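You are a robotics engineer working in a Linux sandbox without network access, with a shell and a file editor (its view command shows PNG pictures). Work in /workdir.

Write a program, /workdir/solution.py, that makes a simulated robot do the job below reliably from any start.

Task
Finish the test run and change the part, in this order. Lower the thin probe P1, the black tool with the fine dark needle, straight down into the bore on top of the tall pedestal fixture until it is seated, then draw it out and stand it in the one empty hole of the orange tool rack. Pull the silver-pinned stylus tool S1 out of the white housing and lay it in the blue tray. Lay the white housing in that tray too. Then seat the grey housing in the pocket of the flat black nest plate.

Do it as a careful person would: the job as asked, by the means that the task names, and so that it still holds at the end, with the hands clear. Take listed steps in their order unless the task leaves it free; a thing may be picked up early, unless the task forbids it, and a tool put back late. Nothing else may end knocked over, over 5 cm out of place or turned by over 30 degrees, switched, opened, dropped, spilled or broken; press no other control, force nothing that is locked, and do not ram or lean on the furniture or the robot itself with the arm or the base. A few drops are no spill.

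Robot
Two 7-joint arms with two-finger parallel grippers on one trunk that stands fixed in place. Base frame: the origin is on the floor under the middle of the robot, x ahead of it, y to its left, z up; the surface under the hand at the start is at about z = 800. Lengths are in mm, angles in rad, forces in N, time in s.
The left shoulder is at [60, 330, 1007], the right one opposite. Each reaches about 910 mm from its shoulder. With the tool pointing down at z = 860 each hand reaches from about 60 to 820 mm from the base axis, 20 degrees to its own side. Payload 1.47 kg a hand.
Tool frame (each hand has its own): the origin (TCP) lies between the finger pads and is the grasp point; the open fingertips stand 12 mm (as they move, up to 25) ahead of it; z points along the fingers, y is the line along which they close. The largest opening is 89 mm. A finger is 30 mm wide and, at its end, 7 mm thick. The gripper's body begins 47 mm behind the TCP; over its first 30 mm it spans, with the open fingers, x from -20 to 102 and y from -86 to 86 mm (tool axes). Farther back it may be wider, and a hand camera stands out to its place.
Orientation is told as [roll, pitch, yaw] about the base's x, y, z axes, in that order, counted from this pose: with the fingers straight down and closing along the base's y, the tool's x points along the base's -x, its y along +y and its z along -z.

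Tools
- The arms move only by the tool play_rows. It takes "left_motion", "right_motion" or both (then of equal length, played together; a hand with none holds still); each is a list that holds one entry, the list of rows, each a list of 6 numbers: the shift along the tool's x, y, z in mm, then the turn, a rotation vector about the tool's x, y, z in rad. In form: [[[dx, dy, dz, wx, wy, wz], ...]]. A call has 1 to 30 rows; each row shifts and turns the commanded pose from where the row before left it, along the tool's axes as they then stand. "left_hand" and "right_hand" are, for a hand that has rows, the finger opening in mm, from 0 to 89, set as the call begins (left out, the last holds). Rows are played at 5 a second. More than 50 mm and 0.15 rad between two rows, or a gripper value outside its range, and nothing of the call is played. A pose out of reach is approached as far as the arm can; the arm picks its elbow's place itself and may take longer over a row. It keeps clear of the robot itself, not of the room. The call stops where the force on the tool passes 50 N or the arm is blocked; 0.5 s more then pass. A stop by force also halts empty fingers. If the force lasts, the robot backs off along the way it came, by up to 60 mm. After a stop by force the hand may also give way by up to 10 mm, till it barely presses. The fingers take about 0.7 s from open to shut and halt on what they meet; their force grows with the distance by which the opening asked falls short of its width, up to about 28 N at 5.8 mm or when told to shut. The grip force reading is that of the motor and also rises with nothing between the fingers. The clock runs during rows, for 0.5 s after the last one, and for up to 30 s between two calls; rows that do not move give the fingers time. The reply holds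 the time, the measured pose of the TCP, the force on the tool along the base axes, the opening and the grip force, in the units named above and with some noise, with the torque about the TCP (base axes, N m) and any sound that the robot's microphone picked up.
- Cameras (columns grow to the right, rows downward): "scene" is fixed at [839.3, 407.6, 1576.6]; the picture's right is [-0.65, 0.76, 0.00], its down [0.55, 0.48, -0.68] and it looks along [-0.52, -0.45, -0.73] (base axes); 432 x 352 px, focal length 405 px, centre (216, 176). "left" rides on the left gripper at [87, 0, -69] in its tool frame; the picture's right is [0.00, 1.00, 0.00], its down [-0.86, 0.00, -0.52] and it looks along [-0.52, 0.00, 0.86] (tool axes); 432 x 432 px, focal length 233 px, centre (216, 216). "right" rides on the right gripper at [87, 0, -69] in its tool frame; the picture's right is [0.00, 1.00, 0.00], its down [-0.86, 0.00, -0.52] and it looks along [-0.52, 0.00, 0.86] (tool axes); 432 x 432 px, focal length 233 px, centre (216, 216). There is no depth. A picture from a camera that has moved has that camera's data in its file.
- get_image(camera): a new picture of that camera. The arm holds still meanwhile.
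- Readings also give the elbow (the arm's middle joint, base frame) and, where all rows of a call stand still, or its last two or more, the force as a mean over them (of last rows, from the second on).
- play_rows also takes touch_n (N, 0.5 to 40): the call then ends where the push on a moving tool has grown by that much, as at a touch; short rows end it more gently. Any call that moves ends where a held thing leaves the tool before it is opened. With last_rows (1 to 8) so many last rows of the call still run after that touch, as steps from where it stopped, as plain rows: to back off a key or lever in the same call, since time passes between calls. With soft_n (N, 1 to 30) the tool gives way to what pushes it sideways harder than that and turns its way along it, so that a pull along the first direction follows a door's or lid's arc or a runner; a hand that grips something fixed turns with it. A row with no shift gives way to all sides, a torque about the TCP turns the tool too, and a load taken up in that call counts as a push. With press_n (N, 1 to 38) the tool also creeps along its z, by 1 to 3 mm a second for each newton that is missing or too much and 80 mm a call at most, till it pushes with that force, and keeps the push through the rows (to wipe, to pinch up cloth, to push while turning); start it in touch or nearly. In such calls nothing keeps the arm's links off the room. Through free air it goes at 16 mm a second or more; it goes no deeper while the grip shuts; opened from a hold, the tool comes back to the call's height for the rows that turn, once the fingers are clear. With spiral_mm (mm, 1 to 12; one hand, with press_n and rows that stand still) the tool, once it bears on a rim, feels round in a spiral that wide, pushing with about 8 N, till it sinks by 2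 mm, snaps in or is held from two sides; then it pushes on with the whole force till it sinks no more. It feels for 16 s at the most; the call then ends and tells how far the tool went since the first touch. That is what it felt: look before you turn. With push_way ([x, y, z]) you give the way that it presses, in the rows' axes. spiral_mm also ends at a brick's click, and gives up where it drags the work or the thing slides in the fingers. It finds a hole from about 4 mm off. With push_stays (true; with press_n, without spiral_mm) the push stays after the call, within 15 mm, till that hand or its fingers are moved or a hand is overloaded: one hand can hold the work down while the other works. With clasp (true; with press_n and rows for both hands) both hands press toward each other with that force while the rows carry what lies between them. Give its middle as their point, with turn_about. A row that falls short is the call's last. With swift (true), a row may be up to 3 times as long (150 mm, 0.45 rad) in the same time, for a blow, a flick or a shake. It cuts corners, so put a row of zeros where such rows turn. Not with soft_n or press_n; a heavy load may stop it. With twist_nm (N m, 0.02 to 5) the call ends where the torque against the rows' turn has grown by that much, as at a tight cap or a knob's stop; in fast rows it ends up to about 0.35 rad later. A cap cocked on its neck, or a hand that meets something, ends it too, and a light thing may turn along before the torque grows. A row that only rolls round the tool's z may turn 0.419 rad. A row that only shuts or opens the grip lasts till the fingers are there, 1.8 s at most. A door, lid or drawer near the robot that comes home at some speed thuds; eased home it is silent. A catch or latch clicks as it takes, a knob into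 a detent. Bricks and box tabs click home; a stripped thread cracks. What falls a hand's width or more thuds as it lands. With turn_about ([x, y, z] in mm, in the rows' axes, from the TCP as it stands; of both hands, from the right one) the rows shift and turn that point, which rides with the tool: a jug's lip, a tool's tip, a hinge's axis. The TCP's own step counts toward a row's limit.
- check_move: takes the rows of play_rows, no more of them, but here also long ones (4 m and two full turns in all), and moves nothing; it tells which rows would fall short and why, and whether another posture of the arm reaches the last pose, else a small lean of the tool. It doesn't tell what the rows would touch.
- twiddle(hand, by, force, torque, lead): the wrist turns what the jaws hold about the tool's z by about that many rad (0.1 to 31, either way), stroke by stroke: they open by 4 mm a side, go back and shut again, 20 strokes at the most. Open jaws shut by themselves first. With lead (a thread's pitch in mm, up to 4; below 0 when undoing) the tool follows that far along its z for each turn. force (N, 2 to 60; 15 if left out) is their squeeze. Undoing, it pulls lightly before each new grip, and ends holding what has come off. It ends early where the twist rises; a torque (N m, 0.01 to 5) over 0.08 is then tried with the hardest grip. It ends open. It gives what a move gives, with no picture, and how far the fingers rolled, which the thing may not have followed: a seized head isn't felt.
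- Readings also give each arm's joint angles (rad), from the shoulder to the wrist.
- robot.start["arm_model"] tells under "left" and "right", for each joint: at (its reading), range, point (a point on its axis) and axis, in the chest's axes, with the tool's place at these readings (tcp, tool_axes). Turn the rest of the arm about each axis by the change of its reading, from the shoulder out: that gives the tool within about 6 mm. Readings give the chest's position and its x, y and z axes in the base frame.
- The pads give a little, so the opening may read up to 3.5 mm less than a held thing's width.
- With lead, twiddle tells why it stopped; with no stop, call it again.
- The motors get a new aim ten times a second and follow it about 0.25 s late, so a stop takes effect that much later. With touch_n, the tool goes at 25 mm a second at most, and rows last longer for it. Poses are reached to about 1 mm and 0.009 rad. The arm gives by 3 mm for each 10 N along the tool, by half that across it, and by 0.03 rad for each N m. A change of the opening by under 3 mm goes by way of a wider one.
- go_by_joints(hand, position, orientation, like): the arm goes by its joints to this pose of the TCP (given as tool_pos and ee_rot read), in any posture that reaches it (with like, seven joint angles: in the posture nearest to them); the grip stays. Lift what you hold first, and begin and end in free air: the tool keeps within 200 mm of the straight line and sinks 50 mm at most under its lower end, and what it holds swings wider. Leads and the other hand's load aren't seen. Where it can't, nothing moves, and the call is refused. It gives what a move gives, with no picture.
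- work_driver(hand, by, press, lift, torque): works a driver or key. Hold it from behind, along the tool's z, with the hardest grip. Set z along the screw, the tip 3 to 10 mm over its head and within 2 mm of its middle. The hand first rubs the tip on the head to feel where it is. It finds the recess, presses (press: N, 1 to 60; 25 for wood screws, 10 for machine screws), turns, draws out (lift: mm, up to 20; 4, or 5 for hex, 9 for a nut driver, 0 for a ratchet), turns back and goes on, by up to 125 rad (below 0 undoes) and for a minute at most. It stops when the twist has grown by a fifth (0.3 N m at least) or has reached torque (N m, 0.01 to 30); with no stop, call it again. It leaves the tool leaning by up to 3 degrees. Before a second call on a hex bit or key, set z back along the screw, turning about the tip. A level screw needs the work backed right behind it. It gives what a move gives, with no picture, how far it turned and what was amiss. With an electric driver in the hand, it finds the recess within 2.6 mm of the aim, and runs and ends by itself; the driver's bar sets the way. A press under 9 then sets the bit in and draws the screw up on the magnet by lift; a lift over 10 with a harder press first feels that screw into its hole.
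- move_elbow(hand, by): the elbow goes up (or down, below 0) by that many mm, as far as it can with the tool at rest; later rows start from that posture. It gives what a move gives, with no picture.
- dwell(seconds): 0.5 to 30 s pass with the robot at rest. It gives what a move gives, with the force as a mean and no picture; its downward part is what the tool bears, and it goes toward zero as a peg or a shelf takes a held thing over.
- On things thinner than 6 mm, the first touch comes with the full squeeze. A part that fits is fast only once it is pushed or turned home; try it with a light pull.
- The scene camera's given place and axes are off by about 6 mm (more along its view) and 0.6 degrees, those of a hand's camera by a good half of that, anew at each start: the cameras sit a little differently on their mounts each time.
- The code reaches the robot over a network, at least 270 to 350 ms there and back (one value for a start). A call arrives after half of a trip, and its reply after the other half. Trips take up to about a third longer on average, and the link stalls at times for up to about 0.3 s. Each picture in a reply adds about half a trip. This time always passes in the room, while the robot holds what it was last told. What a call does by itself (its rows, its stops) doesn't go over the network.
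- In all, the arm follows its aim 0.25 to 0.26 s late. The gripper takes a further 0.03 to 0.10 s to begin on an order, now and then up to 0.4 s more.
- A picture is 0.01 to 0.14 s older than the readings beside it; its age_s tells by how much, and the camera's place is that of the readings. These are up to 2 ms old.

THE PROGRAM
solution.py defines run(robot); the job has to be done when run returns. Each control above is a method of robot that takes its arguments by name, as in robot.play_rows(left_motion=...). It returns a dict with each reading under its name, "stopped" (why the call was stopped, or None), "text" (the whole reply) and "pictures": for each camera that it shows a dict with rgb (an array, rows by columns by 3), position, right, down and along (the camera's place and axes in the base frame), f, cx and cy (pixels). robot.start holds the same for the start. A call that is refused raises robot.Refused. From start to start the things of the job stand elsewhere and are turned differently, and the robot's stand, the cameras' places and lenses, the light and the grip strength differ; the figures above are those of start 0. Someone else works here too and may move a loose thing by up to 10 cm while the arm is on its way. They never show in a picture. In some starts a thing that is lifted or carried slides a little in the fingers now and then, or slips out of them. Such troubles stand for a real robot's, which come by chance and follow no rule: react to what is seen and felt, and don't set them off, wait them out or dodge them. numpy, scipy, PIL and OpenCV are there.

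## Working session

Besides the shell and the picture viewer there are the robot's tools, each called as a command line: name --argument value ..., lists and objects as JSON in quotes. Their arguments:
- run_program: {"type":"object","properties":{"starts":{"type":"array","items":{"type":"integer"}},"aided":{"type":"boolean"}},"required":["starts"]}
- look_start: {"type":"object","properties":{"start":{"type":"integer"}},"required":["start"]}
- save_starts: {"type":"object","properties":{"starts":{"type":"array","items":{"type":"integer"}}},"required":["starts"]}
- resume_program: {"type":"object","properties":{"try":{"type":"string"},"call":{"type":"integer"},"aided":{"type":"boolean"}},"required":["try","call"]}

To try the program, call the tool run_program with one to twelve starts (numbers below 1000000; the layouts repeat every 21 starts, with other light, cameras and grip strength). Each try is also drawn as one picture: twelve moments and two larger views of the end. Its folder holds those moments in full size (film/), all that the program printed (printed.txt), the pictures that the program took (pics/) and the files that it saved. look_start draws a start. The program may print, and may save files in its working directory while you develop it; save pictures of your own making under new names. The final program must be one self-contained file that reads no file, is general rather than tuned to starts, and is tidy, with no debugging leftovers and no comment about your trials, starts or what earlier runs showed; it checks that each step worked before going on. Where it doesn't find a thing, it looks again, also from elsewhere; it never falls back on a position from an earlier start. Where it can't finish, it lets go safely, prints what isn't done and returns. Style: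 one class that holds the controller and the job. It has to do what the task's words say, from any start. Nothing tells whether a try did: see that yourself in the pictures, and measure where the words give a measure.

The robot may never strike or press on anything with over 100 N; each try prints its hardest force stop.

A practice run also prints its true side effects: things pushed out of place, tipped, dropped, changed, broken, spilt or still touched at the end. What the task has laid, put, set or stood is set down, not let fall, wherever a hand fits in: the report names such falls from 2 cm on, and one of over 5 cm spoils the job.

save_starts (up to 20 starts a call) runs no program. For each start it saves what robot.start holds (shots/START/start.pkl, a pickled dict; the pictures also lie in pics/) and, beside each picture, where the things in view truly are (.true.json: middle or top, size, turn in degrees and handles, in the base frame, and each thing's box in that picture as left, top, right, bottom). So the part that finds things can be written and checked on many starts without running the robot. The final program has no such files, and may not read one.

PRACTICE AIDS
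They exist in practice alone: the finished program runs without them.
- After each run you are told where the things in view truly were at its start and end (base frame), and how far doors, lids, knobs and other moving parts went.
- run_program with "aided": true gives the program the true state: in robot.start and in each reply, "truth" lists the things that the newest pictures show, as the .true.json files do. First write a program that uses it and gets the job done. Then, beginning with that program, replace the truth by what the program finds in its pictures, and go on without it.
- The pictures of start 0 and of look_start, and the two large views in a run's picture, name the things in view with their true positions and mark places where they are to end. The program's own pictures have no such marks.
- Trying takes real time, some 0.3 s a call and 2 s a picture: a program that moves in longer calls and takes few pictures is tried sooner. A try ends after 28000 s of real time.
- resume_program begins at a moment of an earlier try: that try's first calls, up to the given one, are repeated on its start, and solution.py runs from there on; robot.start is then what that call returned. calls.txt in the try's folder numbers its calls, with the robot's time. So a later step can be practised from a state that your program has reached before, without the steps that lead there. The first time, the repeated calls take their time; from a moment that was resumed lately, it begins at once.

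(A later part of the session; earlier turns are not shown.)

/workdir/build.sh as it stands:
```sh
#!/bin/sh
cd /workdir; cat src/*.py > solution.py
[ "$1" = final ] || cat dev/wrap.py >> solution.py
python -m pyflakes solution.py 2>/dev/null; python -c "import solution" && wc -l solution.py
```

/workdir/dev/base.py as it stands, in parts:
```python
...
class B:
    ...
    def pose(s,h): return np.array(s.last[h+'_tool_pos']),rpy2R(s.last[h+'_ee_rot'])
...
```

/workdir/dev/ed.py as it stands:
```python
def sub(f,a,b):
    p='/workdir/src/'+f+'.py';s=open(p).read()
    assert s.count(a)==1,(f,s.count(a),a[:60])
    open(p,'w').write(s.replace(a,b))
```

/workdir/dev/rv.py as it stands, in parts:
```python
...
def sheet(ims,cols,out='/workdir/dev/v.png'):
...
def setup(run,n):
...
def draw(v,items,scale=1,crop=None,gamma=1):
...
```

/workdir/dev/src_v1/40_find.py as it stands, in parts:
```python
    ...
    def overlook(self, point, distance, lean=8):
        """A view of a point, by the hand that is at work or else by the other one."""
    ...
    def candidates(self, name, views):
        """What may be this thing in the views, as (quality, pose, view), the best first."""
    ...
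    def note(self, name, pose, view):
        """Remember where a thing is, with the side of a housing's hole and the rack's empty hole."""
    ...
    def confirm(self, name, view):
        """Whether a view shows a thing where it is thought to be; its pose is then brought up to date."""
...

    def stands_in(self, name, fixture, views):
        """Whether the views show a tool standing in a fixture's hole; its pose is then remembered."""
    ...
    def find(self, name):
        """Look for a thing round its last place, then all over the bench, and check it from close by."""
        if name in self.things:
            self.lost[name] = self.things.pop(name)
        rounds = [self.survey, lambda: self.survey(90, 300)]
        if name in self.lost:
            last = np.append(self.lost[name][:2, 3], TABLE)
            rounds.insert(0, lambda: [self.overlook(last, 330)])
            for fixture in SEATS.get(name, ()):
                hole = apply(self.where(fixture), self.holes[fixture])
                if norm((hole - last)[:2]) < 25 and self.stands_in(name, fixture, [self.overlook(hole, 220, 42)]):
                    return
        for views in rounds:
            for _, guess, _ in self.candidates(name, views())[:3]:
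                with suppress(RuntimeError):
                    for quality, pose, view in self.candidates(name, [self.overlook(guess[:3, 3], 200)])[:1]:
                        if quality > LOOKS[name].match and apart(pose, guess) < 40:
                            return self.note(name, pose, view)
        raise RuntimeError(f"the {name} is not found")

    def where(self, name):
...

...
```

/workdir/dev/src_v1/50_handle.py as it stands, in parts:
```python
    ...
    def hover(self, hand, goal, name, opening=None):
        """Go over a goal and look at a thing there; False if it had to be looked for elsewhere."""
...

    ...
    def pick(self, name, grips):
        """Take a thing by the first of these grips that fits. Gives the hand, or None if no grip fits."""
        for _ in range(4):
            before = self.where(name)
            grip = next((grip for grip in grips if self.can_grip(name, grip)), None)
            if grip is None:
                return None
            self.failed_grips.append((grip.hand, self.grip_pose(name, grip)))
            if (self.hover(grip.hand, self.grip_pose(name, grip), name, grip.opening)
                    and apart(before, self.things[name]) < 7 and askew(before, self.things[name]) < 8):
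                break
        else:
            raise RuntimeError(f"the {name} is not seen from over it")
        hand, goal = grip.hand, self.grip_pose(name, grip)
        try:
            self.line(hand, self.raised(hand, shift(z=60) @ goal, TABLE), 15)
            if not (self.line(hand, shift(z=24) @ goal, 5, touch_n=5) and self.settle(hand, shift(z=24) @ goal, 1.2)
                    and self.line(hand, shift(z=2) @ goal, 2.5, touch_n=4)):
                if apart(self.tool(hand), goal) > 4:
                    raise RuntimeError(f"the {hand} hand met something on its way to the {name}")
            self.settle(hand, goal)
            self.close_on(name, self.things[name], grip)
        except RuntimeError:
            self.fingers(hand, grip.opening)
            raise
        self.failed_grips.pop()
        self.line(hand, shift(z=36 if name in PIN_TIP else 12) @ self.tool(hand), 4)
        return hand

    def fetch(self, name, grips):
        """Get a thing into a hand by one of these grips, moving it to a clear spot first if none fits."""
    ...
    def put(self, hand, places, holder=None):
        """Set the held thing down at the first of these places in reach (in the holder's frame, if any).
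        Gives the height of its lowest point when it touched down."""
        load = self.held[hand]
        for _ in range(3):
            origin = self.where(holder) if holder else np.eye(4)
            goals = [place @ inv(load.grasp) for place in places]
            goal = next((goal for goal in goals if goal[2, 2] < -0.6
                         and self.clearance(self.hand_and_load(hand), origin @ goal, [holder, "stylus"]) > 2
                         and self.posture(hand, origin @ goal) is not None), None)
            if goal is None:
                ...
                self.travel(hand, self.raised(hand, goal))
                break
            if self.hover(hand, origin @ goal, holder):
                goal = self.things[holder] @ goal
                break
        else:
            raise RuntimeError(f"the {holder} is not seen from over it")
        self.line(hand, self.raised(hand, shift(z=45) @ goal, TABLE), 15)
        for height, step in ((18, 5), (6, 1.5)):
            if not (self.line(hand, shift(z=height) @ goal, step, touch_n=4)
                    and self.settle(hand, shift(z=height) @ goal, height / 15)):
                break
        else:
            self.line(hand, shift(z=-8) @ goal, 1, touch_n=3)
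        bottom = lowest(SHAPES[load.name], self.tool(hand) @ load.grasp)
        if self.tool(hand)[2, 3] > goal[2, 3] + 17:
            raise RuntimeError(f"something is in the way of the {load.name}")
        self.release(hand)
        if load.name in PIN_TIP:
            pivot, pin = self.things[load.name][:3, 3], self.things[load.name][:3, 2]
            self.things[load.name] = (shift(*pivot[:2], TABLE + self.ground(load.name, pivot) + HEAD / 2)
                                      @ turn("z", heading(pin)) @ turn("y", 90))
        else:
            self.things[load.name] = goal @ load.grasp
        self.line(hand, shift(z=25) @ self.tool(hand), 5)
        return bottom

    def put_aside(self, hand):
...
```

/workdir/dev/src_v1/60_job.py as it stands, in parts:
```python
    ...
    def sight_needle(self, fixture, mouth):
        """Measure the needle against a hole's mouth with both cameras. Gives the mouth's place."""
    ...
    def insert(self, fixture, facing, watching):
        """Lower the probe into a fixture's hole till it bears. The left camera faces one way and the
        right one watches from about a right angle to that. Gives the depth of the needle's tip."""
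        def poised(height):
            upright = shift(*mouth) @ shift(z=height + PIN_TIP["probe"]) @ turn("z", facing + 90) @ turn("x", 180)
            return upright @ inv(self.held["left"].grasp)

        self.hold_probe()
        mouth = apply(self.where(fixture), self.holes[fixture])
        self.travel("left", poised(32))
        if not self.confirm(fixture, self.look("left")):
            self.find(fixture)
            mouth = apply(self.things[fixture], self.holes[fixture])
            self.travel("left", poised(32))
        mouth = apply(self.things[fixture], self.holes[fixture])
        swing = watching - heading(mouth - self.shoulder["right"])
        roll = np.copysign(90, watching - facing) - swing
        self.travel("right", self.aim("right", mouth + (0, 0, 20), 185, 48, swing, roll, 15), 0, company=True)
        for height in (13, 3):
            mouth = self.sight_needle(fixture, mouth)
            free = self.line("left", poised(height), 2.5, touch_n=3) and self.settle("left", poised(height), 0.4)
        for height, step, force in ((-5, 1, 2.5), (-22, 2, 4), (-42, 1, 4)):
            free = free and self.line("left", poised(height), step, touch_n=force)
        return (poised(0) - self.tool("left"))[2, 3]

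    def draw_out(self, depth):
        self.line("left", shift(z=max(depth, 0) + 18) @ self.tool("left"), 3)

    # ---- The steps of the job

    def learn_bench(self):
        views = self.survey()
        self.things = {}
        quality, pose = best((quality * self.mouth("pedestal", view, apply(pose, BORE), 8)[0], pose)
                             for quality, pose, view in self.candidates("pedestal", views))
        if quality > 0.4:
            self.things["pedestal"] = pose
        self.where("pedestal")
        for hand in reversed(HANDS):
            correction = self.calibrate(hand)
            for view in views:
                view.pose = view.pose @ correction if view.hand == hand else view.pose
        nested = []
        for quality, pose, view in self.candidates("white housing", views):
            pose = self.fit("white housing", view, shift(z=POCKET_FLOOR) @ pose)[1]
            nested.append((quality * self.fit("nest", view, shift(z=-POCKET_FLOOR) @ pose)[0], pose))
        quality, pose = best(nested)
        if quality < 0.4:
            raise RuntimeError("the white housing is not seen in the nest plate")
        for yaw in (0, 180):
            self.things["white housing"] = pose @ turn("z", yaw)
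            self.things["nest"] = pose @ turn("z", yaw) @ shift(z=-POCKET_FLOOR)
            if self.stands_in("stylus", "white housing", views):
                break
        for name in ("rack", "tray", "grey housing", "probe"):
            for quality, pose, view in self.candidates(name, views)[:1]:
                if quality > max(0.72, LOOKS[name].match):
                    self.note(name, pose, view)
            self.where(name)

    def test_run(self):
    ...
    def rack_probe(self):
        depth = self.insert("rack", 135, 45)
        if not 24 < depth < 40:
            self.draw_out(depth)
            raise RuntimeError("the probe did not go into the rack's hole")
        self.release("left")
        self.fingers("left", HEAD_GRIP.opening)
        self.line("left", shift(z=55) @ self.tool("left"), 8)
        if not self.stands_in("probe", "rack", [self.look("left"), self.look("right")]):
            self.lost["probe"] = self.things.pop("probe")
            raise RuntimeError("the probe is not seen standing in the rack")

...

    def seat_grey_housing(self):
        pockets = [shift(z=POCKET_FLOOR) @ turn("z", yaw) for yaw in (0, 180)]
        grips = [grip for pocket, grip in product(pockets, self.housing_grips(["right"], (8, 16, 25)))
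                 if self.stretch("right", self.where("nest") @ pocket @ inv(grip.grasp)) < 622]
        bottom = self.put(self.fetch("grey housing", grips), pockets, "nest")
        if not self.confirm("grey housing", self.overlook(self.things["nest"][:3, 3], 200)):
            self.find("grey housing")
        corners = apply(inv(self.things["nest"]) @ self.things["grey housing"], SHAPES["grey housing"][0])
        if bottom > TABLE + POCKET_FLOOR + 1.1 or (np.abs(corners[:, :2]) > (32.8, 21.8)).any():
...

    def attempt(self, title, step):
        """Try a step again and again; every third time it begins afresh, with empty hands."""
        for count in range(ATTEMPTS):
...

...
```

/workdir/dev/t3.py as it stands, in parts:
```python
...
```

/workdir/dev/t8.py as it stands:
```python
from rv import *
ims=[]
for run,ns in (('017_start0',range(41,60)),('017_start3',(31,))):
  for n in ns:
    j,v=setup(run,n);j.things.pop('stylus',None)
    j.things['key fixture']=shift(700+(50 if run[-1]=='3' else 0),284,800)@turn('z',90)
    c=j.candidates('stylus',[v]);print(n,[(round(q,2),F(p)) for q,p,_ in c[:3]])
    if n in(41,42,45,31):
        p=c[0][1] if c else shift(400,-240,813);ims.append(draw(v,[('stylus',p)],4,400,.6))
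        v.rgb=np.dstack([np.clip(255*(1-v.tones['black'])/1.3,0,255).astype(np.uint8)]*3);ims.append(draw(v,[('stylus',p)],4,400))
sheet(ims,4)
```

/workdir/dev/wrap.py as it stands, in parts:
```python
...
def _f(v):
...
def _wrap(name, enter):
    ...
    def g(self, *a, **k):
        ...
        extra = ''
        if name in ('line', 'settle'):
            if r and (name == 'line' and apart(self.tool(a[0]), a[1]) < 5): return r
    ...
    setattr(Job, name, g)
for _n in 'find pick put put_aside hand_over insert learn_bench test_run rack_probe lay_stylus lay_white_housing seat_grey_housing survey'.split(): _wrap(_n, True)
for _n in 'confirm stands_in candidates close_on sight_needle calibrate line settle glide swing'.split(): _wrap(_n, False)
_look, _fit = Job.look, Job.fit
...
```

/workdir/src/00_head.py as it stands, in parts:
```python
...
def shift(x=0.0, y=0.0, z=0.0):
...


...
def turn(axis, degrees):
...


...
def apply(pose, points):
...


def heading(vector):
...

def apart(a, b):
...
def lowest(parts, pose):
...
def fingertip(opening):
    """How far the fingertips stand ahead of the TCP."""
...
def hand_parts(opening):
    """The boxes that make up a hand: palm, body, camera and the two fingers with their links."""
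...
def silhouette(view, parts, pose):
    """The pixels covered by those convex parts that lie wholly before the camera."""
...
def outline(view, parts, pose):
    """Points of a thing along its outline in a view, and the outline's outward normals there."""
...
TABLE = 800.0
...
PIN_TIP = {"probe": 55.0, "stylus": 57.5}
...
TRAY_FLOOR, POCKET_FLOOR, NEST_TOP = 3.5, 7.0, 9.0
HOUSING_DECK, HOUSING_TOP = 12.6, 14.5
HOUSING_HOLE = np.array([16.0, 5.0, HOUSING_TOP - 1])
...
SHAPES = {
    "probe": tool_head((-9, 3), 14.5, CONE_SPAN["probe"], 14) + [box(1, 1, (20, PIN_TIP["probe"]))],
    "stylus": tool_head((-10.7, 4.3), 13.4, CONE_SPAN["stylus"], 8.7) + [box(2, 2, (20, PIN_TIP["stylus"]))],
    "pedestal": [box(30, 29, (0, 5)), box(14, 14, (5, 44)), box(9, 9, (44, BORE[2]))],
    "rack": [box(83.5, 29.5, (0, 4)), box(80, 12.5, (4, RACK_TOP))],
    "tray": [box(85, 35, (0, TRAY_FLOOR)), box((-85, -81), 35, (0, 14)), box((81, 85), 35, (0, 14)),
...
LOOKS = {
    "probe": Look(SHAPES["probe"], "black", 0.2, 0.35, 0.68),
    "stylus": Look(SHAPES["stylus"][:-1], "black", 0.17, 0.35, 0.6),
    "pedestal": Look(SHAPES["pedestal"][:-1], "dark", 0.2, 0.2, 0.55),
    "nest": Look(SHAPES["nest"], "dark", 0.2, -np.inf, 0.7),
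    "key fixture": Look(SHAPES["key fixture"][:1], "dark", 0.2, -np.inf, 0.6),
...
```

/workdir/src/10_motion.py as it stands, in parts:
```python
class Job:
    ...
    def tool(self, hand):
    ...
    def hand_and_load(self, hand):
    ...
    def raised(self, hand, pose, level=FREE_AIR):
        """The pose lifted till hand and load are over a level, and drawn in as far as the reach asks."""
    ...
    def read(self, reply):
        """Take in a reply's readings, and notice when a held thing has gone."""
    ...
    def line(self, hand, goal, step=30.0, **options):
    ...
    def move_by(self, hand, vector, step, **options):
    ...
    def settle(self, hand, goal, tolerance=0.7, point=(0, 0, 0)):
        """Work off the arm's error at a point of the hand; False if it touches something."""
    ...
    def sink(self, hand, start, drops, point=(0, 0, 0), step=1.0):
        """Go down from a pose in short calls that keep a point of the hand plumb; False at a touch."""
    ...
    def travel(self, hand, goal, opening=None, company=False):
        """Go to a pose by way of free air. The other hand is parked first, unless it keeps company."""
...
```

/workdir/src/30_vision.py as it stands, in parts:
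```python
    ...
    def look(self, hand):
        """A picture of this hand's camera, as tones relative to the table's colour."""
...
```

View /workdir/dev/v.png

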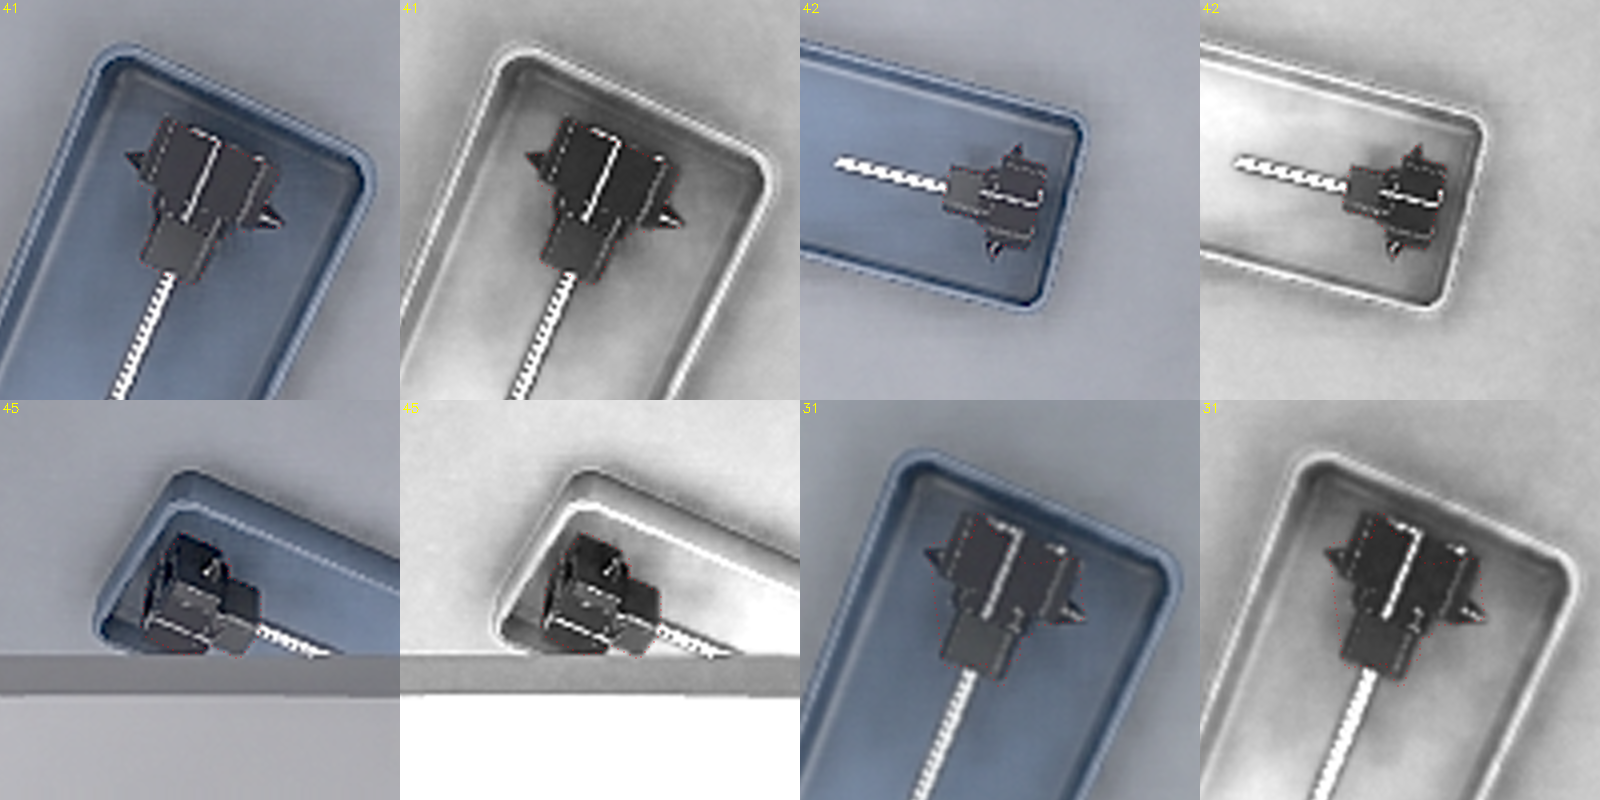

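```bash
cd /workdir && python - <<'EOF'
import sys;sys.path.insert(0,'dev')
from ed import sub
sub('30_vision','''            points, normals = outline(view, parts, pose)
''','''            points, normals = outline(view, parts, pose)
            if name == "stylus" and abs(pose[2, 2]) < 0.5:
                light_pin, outward = outline(view, SHAPES[name][-1:], pose)
                points, normals = np.vstack([points, light_pin]), np.vstack([normals, -outward])
''')
sub('30_vision','''            shape = silhouette(above, parts, turn("z", yaw) @ rest)
''','''            shape = silhouette(above, parts, turn("z", yaw) @ rest).astype(float)
            if name == "stylus":
                shape -= silhouette(above, SHAPES[name][-1:], turn("z", yaw) @ rest)
''')
sub('30_vision','np.median(inside) > least','np.quantile(inside, 0.35) > least')
EOF
cd dev; sed -i 's/range(41,60)/range(41,50)/' t8.py; python t8.py | sed 's/np.float64//g'; python t3.py
```

```text
41 [((0.85), '<399.9 -242.2 813.5|x91.1 z91 t90.0>'), ((0.58), '<381.5 -252.2 814.2|x90.6 z0 t180.0>'), ((0.58), '<417.3 -251.7 814.2|x93.0 z0 t180.0>')]
42 [((0.94), '<400.5 -242.4 813.5|x91.4 z91 t90.0>'), ((0.58), '<417.6 -252.1 814.2|x89.5 z0 t180.0>'), ((0.57), '<159.9 -274.9 810.0|x-91.1 z-91 t90.0>')]
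43 [((0.88), '<400.1 -242.4 813.5|x91.1 z91 t90.0>'), ((0.61), '<417.2 -252.3 814.2|x92.3 z0 t180.0>'), ((0.54), '<381.6 -252.4 814.2|x89.7 z0 t180.0>')]
44 [((0.85), '<399.9 -242.3 813.5|x91.0 z91 t90.0>'), ((0.55), '<416.2 -252.4 814.2|x90.5 z0 t180.0>'), ((0.52), '<382.1 -252.7 814.2|x90.6 z0 t180.0>')]
45 [((0.63), '<158.5 -512.6 810.7|x0.2 z0 t180.0>'), ((0.59), '<158.3 -480.9 810.7|x1.5 z0 t180.0>'), ((0.56), '<388.3 -247.9 813.5|x-27.4 z-27 t90.0>')]
46 [((0.94), '<398.1 -242.0 813.5|x90.5 z91 t90.0>'), ((0.82), '<414.9 -251.4 814.2|x88.0 z0 t180.0>'), ((0.73), '<383.8 -251.2 814.2|x88.1 z0 t180.0>')]
47 [((0.95), '<400.9 -242.4 813.5|x91.6 z92 t90.0>'), ((0.51), '<385.9 -248.6 814.2|x17.5 z0 t180.0>')]
48 []
49 []
31 [((0.89), '<451.5 -243.2 813.5|x91.1 z91 t90.0>'), ((0.68), '<468.2 -251.1 814.2|x90.1 z0 t180.0>'), ((0.57), '<437.8 -251.3 814.2|x87.4 z0 t180.0>')]
probe_hover probe q [0.87 0.91 0.91 0.92] mean [-0.27  0.33 -0.06] max [0.48 0.68 0.5 ] tone 0.61 0.7
stylus_top stylus q [0. 0. 0. 0.] mean [-1.1  -0.13  1.18] max [2.99 2.92 5.88] tone 0.45 0.63
stylus_laid stylus q [0.82 0.83 0.84 0.87] mean [-0.51  2.65  0.02] max [0.95 3.33 0.58] tone 0.69 0.73
stylus_laid tray q [0.95 0.95 0.95 0.96] mean [ 0.    0.38 -0.06] max [0.49 0.66 0.48] tone 0.16 0.17
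white_top white housing q [0.8  0.98 0.99 0.99] mean [-0.34  0.14  0.1 ] max [0.91 0.45 0.46] tone 1.5 1.71
white_top nest q [0.67 0.76 0.77 0.78] mean [ 0.15  1.46 -0.71] max [0.78 2.08 1.38] tone -0.73 -0.4
white_hover white housing q [0.78 0.96 0.96 0.97] mean [ 0.64 -0.03  0.08] max [0.96 0.54 0.55] tone 1.55 1.71
white_laid white housing q [0.97 0.98 0.99 0.99] mean [ 0.45  0.09 -0.05] max [1.03 0.42 0.21] tone 1.62 1.76
grey_top grey housing q [0.95 0.96 0.96 0.96] mean [-0.27 -0.02  0.05] max [0.74 0.65 0.49] tone 1.11 1.75
grey_hover grey housing q [0.95 0.95 0.95 0.95] mean [-0.17  0.11  0.09] max [0.57 0.78 0.66] tone 1.11 1.27
grey_over nest q [0.88 0.92 0.93 0.94] mean [0.22 0.2  0.04] max [0.9  0.65 0.66] tone 0.09 0.72
grey_laid grey housing q [0.73 0.97 0.97 0.97] mean [-0.    0.09  0.18] max [0.57 0.72 0.83] tone 1.09 1.27
grey_laid nest q [0.57 0.69 0.71 0.74] mean [-0.13 -0.12  0.19] max [2.   0.93 1.22] tone -0.24 0.37
hover_left rack q [0.71 0.73 0.74 0.76] mean [0.03 0.6  0.08] max [0.32 1.06 0.18] tone 0.46 0.49
hover_pede pedestal q [0.71 0.71 0.74 0.75] mean [ 0.21  0.08 -0.18] max [0.38 0.34 0.48] tone 0.43 0.48
```

```bash
cd /workdir && python - <<'EOF'
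import sys;sys.path.insert(0,'dev')
from ed import sub
sub('00_head','"black", 0.17, 0.35, 0.6)','"black", 0.17, 0.35, 0.7)')
sub('40_find','apart(pose, guess) < 40','apart(pose, guess) < 25')
sub('50_handle','''            if not (self.line(hand, shift(z=24) @ goal, 5, touch_n=5) and self.settle(hand, shift(z=24) @ goal, 1.2)
                    and self.line(hand, shift(z=2) @ goal, 2.5, touch_n=4)):
''','''            if not (self.line(hand, shift(z=26) @ goal, 5, touch_n=5) and self.sink(hand, goal, (4, 10, 10), step=2.5)):
''')
sub('50_handle','''        for height, step in ((18, 5), (6, 1.5)):
            if not (self.line(hand, shift(z=height) @ goal, step, touch_n=4)
                    and self.settle(hand, shift(z=height) @ goal, height / 15)):
                break
        else:
            self.line(hand, shift(z=-8) @ goal, 1, touch_n=3)
        bottom = lowest(SHAPES[load.name], self.tool(hand) @ load.grasp)
''','''        if self.line(hand, shift(z=20) @ goal, 5, touch_n=4):
            self.sink(hand, goal, (8, 5, 3, 5, 8), step=1.2)
''')
sub('50_handle','''in reach (in the holder's frame, if any).
        Gives the height of its lowest point when it touched down."""''','''in reach (in the holder's frame, if any)."""''')
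sub('50_handle','''        self.line(hand, shift(z=25) @ self.tool(hand), 5)
        return bottom
''','''        self.move_by(hand, (0, 0, 25), 5)
''')
sub('50_handle','self.line(hand, shift(z=36 if name in PIN_TIP else 12) @ self.tool(hand), 4)','self.move_by(hand, (0, 0, 36 if name in PIN_TIP else 12), 4)')
sub('60_job','''        for height in (13, 3):
            mouth = self.sight_needle(fixture, mouth)
            free = self.line("left", poised(height), 2.5, touch_n=3) and self.settle("left", poised(height), 0.4)
        for height, step, force in ((-5, 1, 2.5), (-22, 2, 4), (-42, 1, 4)):
            free = free and self.line("left", poised(height), step, touch_n=force)
        return (poised(0) - self.tool("left"))[2, 3]

    def draw_out(self, depth):
        self.line("left", shift(z=max(depth, 0) + 18) @ self.tool("left"), 3)
''','''        mouth = self.sight_needle(fixture, mouth)
        for _ in range(3):
            self.line("left", poised(11), 2.5, touch_n=3)
            mouth = self.sight_needle(fixture, mouth)
            tip = apply(self.held["left"].grasp, (0, 0, PIN_TIP["probe"]))
            if self.sink("left", poised(0), (4, 4), tip) and self.settle("left", poised(2.5), 0.6, tip):
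                self.sink("left", poised(0), (4, 4, 7, 7, 7, 7, 7), tip)
            depth = mouth[2] - apply(self.tool("left"), tip)[2]
            if depth > 5:
                break
            self.move_by("left", (0, 0, 8), 2)
        return depth

    def draw_out(self, depth):
        self.move_by("left", (0, 0, max(depth, 0) + 18), 3)
''')
sub('60_job','self.line("left", shift(z=55) @ self.tool("left"), 8)','self.move_by("left", (0, 0, 55), 8)')
sub('60_job','''        for yaw in (0, 180):
            self.things["white housing"] = pose @ turn("z", yaw)
            self.things["nest"] = pose @ turn("z", yaw) @ shift(z=-POCKET_FLOOR)
            if self.stands_in("stylus", "white housing", views):
                break
        for name in ("rack", "tray", "grey housing", "probe"):
            for quality, pose, view in self.candidates(name, views)[:1]:
                if quality > max(0.72, LOOKS[name].match):
                    self.note(name, pose, view)
            self.where(name)
''','''        self.things["nest"] = pose @ shift(z=-POCKET_FLOOR)
        for closer, yaw in product((False, True), (0, 180)):
            self.things["white housing"] = pose @ turn("z", yaw)
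            if self.stands_in("stylus", "white housing", [self.overlook(pose[:3, 3], 220, 42)] if closer else views):
                break
        for name in ("rack", "tray", "key fixture", "grey housing", "probe"):
            for quality, pose, view in self.candidates(name, views)[:1]:
                if quality > max(0.72, LOOKS[name].match):
                    self.note(name, pose, view)
            if name != "key fixture":
                self.where(name)
''')
s=open('src/60_job.py').read()
a=s.index('        bottom = self.put(self.fetch("grey');b=s.index('    def attempt')
s=s[:a]+'''        if self.held or not self.over_pocket(10):
            self.put(self.fetch("grey housing", grips), pockets, "nest")
        self.press_home()
        if not self.confirm("grey housing", self.look("right")):
            self.find("grey housing")
        if not self.over_pocket(8):
            raise RuntimeError("the grey housing is not in the pocket")

'''+s[b:]
s=s.replace('''    def seat_grey_housing(self):''','''    def over_pocket(self, margin):
        corners = apply(inv(self.where("nest")) @ self.where("grey housing"), SHAPES["grey housing"][0])
        return (np.abs(corners[:, :2]) < np.add(POCKET, margin)).all()

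    def press_home(self):
        """Press the grey housing with the shut fingers' edge, and slide it till its height says it is down."""
        def fingers_on(pose):
            azimuth = heading(pose[:3, 3] - self.shoulder["right"])
            return shift(*pose[:2, 3], level) @ turn("z", azimuth) @ turn("y", 166) @ shift(-15, 0, -fingertip(0))

        def seated():
            return abs(lowest(hand_parts(0), self.tool("right")) - level) < 0.45

        level = TABLE + POCKET_FLOOR + HOUSING_DECK
        self.hover("right", fingers_on(self.things["nest"]), "grey housing", 0)
        if not self.over_pocket(10):
            raise RuntimeError("the grey housing is not over the pocket")
        goal = fingers_on(self.things["grey housing"])
        self.travel("right", self.raised("right", goal), 0)
        self.line("right", shift(z=14) @ goal, 12)
        if self.sink("right", goal, (5, 4, 8)):
            raise RuntimeError("the grey housing is not felt")
        homeward = (self.things["nest"] - self.things["grey housing"])[:3, 3] * (1, 1, 0)
        sweeps = [length * self.things["nest"][:3, axis] for axis in (1, 0, 1, 0) for length in (5, -10, 5)]
        for way in [homeward] + sweeps:
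            if not seated():
                self.move_by("right", way, 1.2, press_n=3, push_way=(-self.tool("right")[2, :3]).tolist())
        home = seated()
        self.move_by("right", (0, 0, 10), 3)
        self.line("right", self.raised("right", goal @ shift(x=-30)), 20)
        if not home:
            raise RuntimeError("the grey housing does not go down into the pocket")

    def seat_grey_housing(self):''')
open('src/60_job.py','w').write(s)
sub('00_head','HOUSING_DECK, HOUSING_TOP','POCKET = (32.0, 21.0)\nHOUSING_DECK, HOUSING_TOP')
EOF
sed -n '/def over_pocket/,/def attempt/p' src/60_job.py | tail -22
```

```text
        for way in [homeward] + sweeps:
            if not seated():
                self.move_by("right", way, 1.2, press_n=3, push_way=(-self.tool("right")[2, :3]).tolist())
        home = seated()
        self.move_by("right", (0, 0, 10), 3)
        self.line("right", self.raised("right", goal @ shift(x=-30)), 20)
        if not home:
            raise RuntimeError("the grey housing does not go down into the pocket")

    def seat_grey_housing(self):
        pockets = [shift(z=POCKET_FLOOR) @ turn("z", yaw) for yaw in (0, 180)]
        grips = [grip for pocket, grip in product(pockets, self.housing_grips(["right"], (8, 16, 25)))
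                 if self.stretch("right", self.where("nest") @ pocket @ inv(grip.grasp)) < 622]
        if self.held or not self.over_pocket(10):
            self.put(self.fetch("grey housing", grips), pockets, "nest")
        self.press_home()
        if not self.confirm("grey housing", self.look("right")):
            self.find("grey housing")
        if not self.over_pocket(8):
            raise RuntimeError("the grey housing is not in the pocket")

    def attempt(self, title, step):
```

```bash
cd /workdir && python - <<'EOF'
import sys;sys.path.insert(0,'dev')
from ed import sub
sub('60_job','''        if self.held or not self.over_pocket(10):
            self.put(''','''        self.put(''')
s=open('dev/wrap.py').read()
s=s.replace("if name in ('line', 'settle'):","if name == 'insert': extra = 'click %s' % self.clicked\n        if name == 'move_by':\n            if 'press_n' not in k: return r\n            extra = 'low %.2f' % lowest(hand_parts(0), self.tool('right'))\n        if name == 'sink':\n            pt = a[3] if len(a) > 3 else (0, 0, 0); head = 'sink'; extra = 'err %s F %s low %.2f' % (_f(apply(self.tool(a[0]), pt) - apply(a[1], pt)), self.state[a[0] + '_contact_force'], lowest(self.hand_and_load(a[0]), self.tool(a[0])))\n        if name in ('line', 'settle'):\n            head = name")
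s=s.replace("line settle glide","line move_by sink settle glide").replace("seat_grey_housing survey","seat_grey_housing press_home survey")
open('dev/wrap.py','w').write(s)
EOF
cat > dev/s.sh <<'EOF'
#!/bin/sh
cd /workdir/runs; n=${1:-$(ls | tail -1 | cut -c1-3)}
for d in ${n}_*; do echo "== $d $(tail -1 $d/out.txt 2>/dev/null)"; cut -c1-170 $d/printed.txt | uniq -c; done
EOF
chmod +x dev/s.sh; ./build.sh
```

```text
1145 solution.py
```

run_program --starts '[0,1,2,4]'

```text
start 0: the program ran to its end; ended at 483 s after 277 calls; force stops 0; side effects: none; picture: runs/022_start0/film.png
truly, at the start (base frame, mm): thin probe tool middle [597.0, 17.0, 810.0], turned -164.0 degrees; pedestal fixture bore top [647.0, 91.0, 850.0], turned -90.0 degrees; left tool rack hole top [400.0, 254.0, 804.0], turned -90.0 degrees; stylus tool middle [689.0, -94.0, 843.0], turned -84.0 degrees; blue parts tray top [400.0, -180.0, 803.0], turned -90.0 degrees; reader housing middle [684.0, -78.0, 814.0], turned -90.0 degrees; reader housing middle [299.0, 135.0, 807.0], turned 172.0 degrees; nest plate pocket top [684.0, -78.0, 807.0], turned -90.0 degrees; stylus tool middle [400.0, 146.0, 838.0], turned -90.0 degrees; thick probe tool middle [400.0, 199.0, 837.0], turned -90.0 degrees; tool rack middle [400.0, 200.0, 820.0], turned -90.0 degrees; parts tray middle [400.0, -180.0, 807.0], turned -90.0 degrees; pedestal fixture middle [647.0, 91.0, 841.0], turned -90.0 degrees; nest plate middle [684.0, -78.0, 805.0], turned -90.0 degrees; key tool middle [700.0, 294.0, 850.0], turned -90.0 degrees
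truly, at the end (base frame, mm): thin probe tool middle [398.0, 253.0, 837.0], turned -45.0 degrees; pedestal fixture bore top [647.0, 91.0, 850.0], turned -90.0 degrees; left tool rack hole top [399.0, 254.0, 804.0], turned -90.0 degrees; stylus tool middle [400.0, -222.0, 814.0], turned -180.0 degrees; blue parts tray top [400.0, -180.0, 803.0], turned -90.0 degrees; reader housing middle [399.0, -143.0, 811.0], turned 90.0 degrees; reader housing middle [683.0, -77.0, 814.0], turned 90.0 degrees; nest plate pocket top [684.0, -77.0, 807.0], turned -90.0 degrees; memory card middle [268.0, -590.0, 820.0], turned -90.0 degrees; memory card middle [240.0, -590.0, 820.0], turned -90.0 degrees; thick probe tool middle [400.0, 199.0, 837.0], turned -90.0 degrees; memory card middle [212.0, -590.0, 820.0], turned -90.0 degrees; card stand middle [240.0, -590.0, 807.0], turned -90.0 degrees; tool rack middle [400.0, 200.0, 820.0], turned -90.0 degrees; stylus tool middle [400.0, 146.0, 838.0], turned -90.0 degrees; first block dowel pin middle [290.0, -700.0, 825.0], slid to 0.0 (shut 0.0, open 12.0)
truly, parts that move: slotted core turns from 0 (shut) to 90 (open) degrees: 0 at the start, 0 to 0 on the way, 0 at the end; first block dowel pin slides from 0 (shut) to 12 (open) mm: 0 at the start, 0 to 0 on the way, 0 at the end
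The job is done.

start 1: the program ran to its end; ended at 507 s after 285 calls; force stops 0; side effects: none; picture: runs/022_start1/film.png
truly, at the start (base frame, mm): thin probe tool middle [647.0, 17.0, 810.0], turned -164.0 degrees; pedestal fixture bore top [697.0, 91.0, 850.0], turned -90.0 degrees; left tool rack hole top [450.0, 254.0, 804.0], turned -90.0 degrees; stylus tool middle [739.0, -94.0, 843.0], turned -84.0 degrees; blue parts tray top [450.0, -180.0, 803.0], turned -90.0 degrees; reader housing middle [734.0, -78.0, 814.0], turned -90.0 degrees; reader housing middle [350.0, 183.0, 807.0], turned -148.0 degrees; nest plate pocket top [734.0, -78.0, 807.0], turned -90.0 degrees; thick probe tool middle [450.0, 199.0, 837.0], turned -90.0 degrees; stylus tool middle [450.0, 146.0, 838.0], turned -90.0 degrees; tool rack middle [450.0, 200.0, 820.0], turned -90.0 degrees; parts tray middle [450.0, -180.0, 807.0], turned -90.0 degrees
truly, at the end (base frame, mm): thin probe tool middle [451.0, 253.0, 837.0], turned -44.0 degrees; pedestal fixture bore top [697.0, 91.0, 850.0], turned -90.0 degrees; left tool rack hole top [450.0, 254.0, 804.0], turned -90.0 degrees; stylus tool middle [450.0, -221.0, 814.0], turned 179.0 degrees; blue parts tray top [450.0, -180.0, 803.0], turned -90.0 degrees; reader housing middle [451.0, -143.0, 811.0], turned 90.0 degrees; reader housing middle [733.0, -77.0, 814.0], turned 90.0 degrees; nest plate pocket top [733.0, -77.0, 807.0], turned -90.0 degrees; memory card middle [318.0, -590.0, 820.0], turned -90.0 degrees; memory card middle [290.0, -590.0, 820.0], turned -90.0 degrees; memory card middle [262.0, -590.0, 820.0], turned -90.0 degrees; card stand middle [290.0, -590.0, 807.0],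 turned -90.0 degrees; thick probe tool middle [450.0, 199.0, 837.0], turned -90.0 degrees; tool rack middle [450.0, 200.0, 820.0], turned -90.0 degrees; first block dowel pin middle [340.0, -700.0, 825.0], slid to 0.0 (shut 0.0, open 12.0); stylus tool middle [450.0, 146.0, 838.0], turned -90.0 degrees
truly, parts that move: slotted core turns from 0 (shut) to 90 (open) degrees: 0 at the start, 0 to 0 on the way, 0 at the end; first block dowel pin slides from 0 (shut) to 12 (open) mm: 0 at the start, 0 to 0 on the way, 0 at the end
While seating probe P1 in the pedestal's bore: the probe is not in the left hand
The job is done.

start 2: the program ran to its end; ended at 581 s after 332 calls; force stops 0; side effects: none; picture: runs/022_start2/film.png
truly, at the start (base frame, mm): thin probe tool middle [647.0, 67.0, 810.0], turned -164.0 degrees; pedestal fixture bore top [697.0, 141.0, 850.0], turned -90.0 degrees; left tool rack hole top [450.0, 304.0, 804.0], turned -90.0 degrees; stylus tool middle [739.0, -44.0, 843.0], turned -84.0 degrees; blue parts tray top [450.0, -130.0, 803.0], turned -90.0 degrees; reader housing middle [734.0, -28.0, 814.0], turned -90.0 degrees; reader housing middle [254.0, 164.0, 807.0], turned 134.0 degrees; nest plate pocket top [734.0, -28.0, 807.0], turned -90.0 degrees; stylus tool middle [450.0, 196.0, 838.0], turned -90.0 degrees; thick probe tool middle [450.0, 249.0, 837.0], turned -90.0 degrees; tool rack middle [450.0, 250.0, 820.0], turned -90.0 degrees; parts tray middle [450.0, -130.0, 807.0], turned -90.0 degrees; pedestal fixture middle [697.0, 141.0, 841.0], turned -90.0 degrees
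truly, at the end (base frame, mm): thin probe tool middle [451.0, 304.0, 837.0], turned -45.0 degrees; pedestal fixture bore top [697.0, 142.0, 850.0], turned -90.0 degrees; left tool rack hole top [451.0, 304.0, 804.0], turned -90.0 degrees; stylus tool middle [450.0, -172.0, 814.0], turned 180.0 degrees; blue parts tray top [450.0, -130.0, 803.0], turned -90.0 degrees; reader housing middle [451.0, -93.0, 811.0], turned 90.0 degrees; reader housing middle [734.0, -27.0, 814.0], turned 90.0 degrees; nest plate pocket top [734.0, -28.0, 807.0], turned -90.0 degrees; memory card middle [318.0, -540.0, 820.0], turned -90.0 degrees; memory card middle [290.0, -540.0, 820.0], turned -90.0 degrees; memory card middle [262.0, -540.0, 820.0], turned -90.0 degrees; card stand middle [290.0, -540.0, 807.0], turned -90.0 degrees; thick probe tool middle [450.0, 249.0, 837.0], turned -90.0 degrees; tool rack middle [450.0, 250.0, 820.0], turned -90.0 degrees; first block dowel pin middle [340.0, -650.0, 825.0], slid to 0.0 (shut 0.0, open 12.0); stylus tool middle [450.0, 196.0, 838.0], turned -90.0 degrees
truly, parts that move: slotted core turns from 0 (shut) to 90 (open) degrees: 0 at the start, 0 to 0 on the way, 0 at the end; first block dowel pin slides from 0 (shut) to 12 (open) mm: 0 at the start, 0 to 0 on the way, 0 at the end
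While seating probe P1 in the pedestal's bore: the probe slipped out of the fingers
The job is done.

start 4: the program ran to its end; ended at 1224 s after 697 calls; force stops 0; side effects: none; picture: runs/022_start4/film.png
truly, at the start (base frame, mm): thin probe tool middle [597.0, -33.0, 810.0], turned -164.0 degrees; pedestal fixture bore top [647.0, 41.0, 850.0], turned -90.0 degrees; left tool rack hole top [400.0, 204.0, 804.0], turned -90.0 degrees; stylus tool middle [689.0, -144.0, 843.0], turned -84.0 degrees; blue parts tray top [400.0, -230.0, 803.0], turned -90.0 degrees; reader housing middle [684.0, -128.0, 814.0], turned -90.0 degrees; reader housing middle [261.0, 45.0, 807.0], turned -135.0 degrees; nest plate pocket top [684.0, -128.0, 807.0], turned -90.0 degrees; stylus tool middle [400.0, 96.0, 838.0], turned -90.0 degrees; thick probe tool middle [400.0, 149.0, 837.0], turned -90.0 degrees; tool rack middle [400.0, 150.0, 820.0], turned -90.0 degrees; parts tray middle [400.0, -230.0, 807.0], turned -90.0 degrees; pedestal fixture middle [647.0, 41.0, 841.0], turned -90.0 degrees; key tool middle [700.0, 244.0, 850.0], turned -90.0 degrees; nest plate middle [684.0, -128.0, 805.0], turned -90.0 degrees
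truly, at the end (base frame, mm): thin probe tool middle [573.0, 28.0, 810.0], turned -175.0 degrees; pedestal fixture bore top [647.0, 41.0, 850.0], turned -90.0 degrees; left tool rack hole top [400.0, 204.0, 804.0], turned -90.0 degrees; stylus tool middle [689.0, -144.0, 843.0], turned -84.0 degrees; blue parts tray top [400.0, -230.0, 803.0], turned -90.0 degrees; reader housing middle [684.0, -128.0, 814.0], turned -90.0 degrees; reader housing middle [261.0, 45.0, 807.0], turned -135.0 degrees; nest plate pocket top [684.0, -128.0, 807.0], turned -90.0 degrees; memory card middle [268.0, -640.0, 820.0], turned -90.0 degrees; parts tray middle [400.0, -230.0, 807.0], turned -90.0 degrees; memory card middle [240.0, -640.0, 820.0], turned -90.0 degrees; memory card middle [212.0, -640.0, 820.0], turned -90.0 degrees; card stand middle [240.0, -640.0, 807.0], turned -90.0 degrees; thick probe tool middle [400.0, 149.0, 837.0], turned -90.0 degrees; tool rack middle [400.0, 150.0, 820.0], turned -90.0 degrees; stylus tool middle [400.0, 96.0, 838.0], turned -90.0 degrees
truly, parts that move: slotted core turns from 0 (shut) to 90 (open) degrees: 0 at the start, 0 to 0 on the way, 0 at the end
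While seating probe P1 in the pedestal's bore: the probe is not in the right hand
While seating probe P1 in the pedestal's bore: the probe is not found
While seating probe P1 in the pedestal's bore: the probe is not found
While seating probe P1 in the pedestal's bore: the probe is not found
While seating probe P1 in the pedestal's bore: the probe is not found
While seating probe P1 in the pedestal's bore: the probe is not found
While seating probe P1 in the pedestal's bore: the probe is not found
While seating probe P1 in the pedestal's bore: the probe is not found
While seating probe P1 in the pedestal's bore: the probe is not found
While seating probe P1 in the pedestal's bore: the probe is not found
Not done: seating probe P1 in the pedestal's bore; standing P1 in the rack; laying stylus S1 in the tray; laying the white housing in the tray; seating the grey housing in the nest plate
```

```bash
/workdir/dev/s.sh
```

```text
== 022_start0  real 388 cpu 17 views 41
      1 The job is done.
== 022_start1  real 397 cpu 17 views 41
      1 While seating probe P1 in the pedestal's bore: the probe is not in the left hand
      1 The job is done.
== 022_start2  real 443 cpu 24 views 49
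      1 While seating probe P1 in the pedestal's bore: the probe slipped out of the fingers
      1 The job is done.
== 022_start4  real 828 cpu 176 views 169
      1 While seating probe P1 in the pedestal's bore: the probe is not in the right hand
      9 While seating probe P1 in the pedestal's bore: the probe is not found
      1 Not done: seating probe P1 in the pedestal's bore; standing P1 in the rack; laying stylus S1 in the tray; laying the white housing in the tray; seating the grey housing i
```

```bash
cd /workdir; sed -n 1,48p runs/022_start4/out.txt | cut -c1-200
```

```text
 0 learn_bench()
  0 survey()
  30 survey -> [view0 view1] 
  30 candidates(pedestal [view0 view1]) -> [[0.93 <645.9 43.6 800.0|x-0.3 z0 t180.0> view1] [0.89 <646.6 45.5 800.0|x0.8 z0 t180.0> view2]] 
  62 calibrate(left) -> <-2.1 0.4 -0.2|x-0.2 z165 t179.8> 
  100 calibrate(right) -> <1.0 0.2 4.5|x-0.1 z-74 t179.8> 
  100 candidates(white housing [view0 view1]) -> [[1.00 <691.4 -126.5 800.0|x90.1 z0 t180.0> view0] [1.00 <685.5 -131.5 800.0|x90.2 z0 t180.0> view3]] 
  100 stands_in(stylus white housing [view0 view1]) -> False 1.00 None
  100 stands_in(stylus white housing [view0 view1]) -> True 1.00 <691.2 -143.6 866.5|x-173.4 z7 t0.0>
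  100 candidates(rack [view0 view1]) -> [[1.00 <400.9 149.8 800.0|x90.0 z0 t180.0> view2] [0.87 <401.0 150.9 800.0|x90.0 z0 t180.0> view0]] 
  100 candidates(tray [view0 view1]) -> [[1.00 <400.8 -229.3 800.0|x89.9 z0 t180.0> view0] [0.96 <399.2 -229.8 800.0|x90.1 z0 t180.0> view1]] 
  100 candidates(key fixture [view0 view1]) -> [[0.99 <702.1 233.6 800.0|x90.2 z0 t180.0> view2] [0.87 <703.6 235.6 800.0|x87.6 z0 t180.0> view0]] 
  100 candidates(grey housing [view0 view1]) -> [[1.00 <262.4 44.3 800.0|x45.2 z0 t180.0> view0] [1.00 <262.1 45.5 800.0|x45.0 z0 t180.0> view2]] 
  100 candidates(probe [view0 view1]) -> [[0.74 <603.6 -51.0 809.0|x30.3 z0 t180.0> view1] [0.70 <603.9 -56.7 810.0|x106.3 z106 t90.0> view1]] 
 100 test_run()
  100 insert(pedestal 15 95)
   100 pick(probe)
   100 pick(probe)
    119 confirm(probe view16) -> False 0.00 <603.6 -51.0 809.0|x30.3 z0 t180.0>
    119 find(probe)
     126 candidates(probe [view17]) -> [[0.60 <600.0 -55.8 809.0|x106.2 z0 t180.0> view17] [0.50 <605.7 -49.1 810.0|x-128.6 z-129 t90.0> view17]] 
     130 candidates(probe [view18]) -> [[0.70 <603.4 -55.0 810.0|x105.3 z105 t90.0> view18] [0.60 <603.2 -49.4 809.0|x20.5 z0 t180.0> view18]] 
    139 confirm(probe view19) -> True 0.90 <603.3 -54.7 810.0|x105.8 z106 t90.0>
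    149 sink -> True err [ 0.4 -0.7  2.4] F [0.1, -0.2, 1.2] low 804.31
    151 settle -> True err [-0.   0.2  0.4] 0.4 F [-1.2, 0.1, 0.6]
    ! close_on the probe is not in the right hand
   ! pick the probe is not in the right hand
  ! insert the probe is not in the right hand
 ! test_run the probe is not in the right hand
## While seating probe P1 in the pedestal's bore: the probe is not in the right hand
 154 test_run()
  154 insert(pedestal 15 95)
   154 pick(probe)
    160 confirm(probe view20) -> False 0.00 <603.3 -54.7 810.0|x105.8 z106 t90.0>
    160 find(probe)
     168 candidates(probe [view21]) -> [[0.70 <574.6 4.9 810.0|x94.4 z94 t90.0> view21] [0.67 <575.0 0.5 809.0|x112.2 z0 t180.0> view21]] 
     172 candidates(probe [view22]) -> [[0.66 <575.1 5.6 810.0|x94.2 z94 t90.0> view22] [0.60 <574.8 10.7 809.0|x16.6 z0 t180.0> view22]] 
     177 candidates(probe [view23]) -> [] 
     177 survey()
     207 survey -> [view24 view25] 
     207 candidates(probe [view24 view25]) -> [[0.88 <573.7 8.5 809.0|x157.3 z0 t180.0> view26] [0.81 <574.0 4.4 810.0|x94.6 z95 t90.0> view25]] 
     214 candidates(probe [view28]) -> [[0.61 <575.8 6.3 809.0|x93.1 z0 t180.0> view28]] 
     219 candidates(probe [view29]) -> [[0.61 <571.8 5.8 809.0|x95.7 z0 t180.0> view29]] 
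     223 candidates(probe [view30]) -> [[0.62 <574.4 10.4 809.0|x16.3 z0 t180.0> view30]] 
     223 survey(90 300)
      230 swing(right <530.0 -300.0 1140.0|x180.0 z180 t15.0>) -> False 
      247 swing(left <530.0 300.0 1140.0|x180.0 z180 t15.0>) -> False 
     261 survey -> [view31 view32] 
```

```bash
cd /workdir/dev && cat > t8.py <<'EOF'
from rv import *
ims=[];im2=[]
for n,p in ((18,(603.4,-55,105.3)),(19,(603.3,-54.7,105.8)),(21,(574.6,4.9,94.4)),(22,(575.1,5.6,94.2))):
    j,v=setup('022_start4',n);p=shift(*p[:2],810)@turn('z',p[2])@turn('y',90)
    ims.append(draw(v,[('probe',p)],4,400,1))
    v.rgb=np.dstack([np.clip(255*(1-v.tones['black'])/1.3,0,255).astype(np.uint8)]*3);im2.append(draw(v,[('probe',p)],4,400))
sheet(ims+im2,4)
EOF
python t8.py
```

```text
(no output)
```

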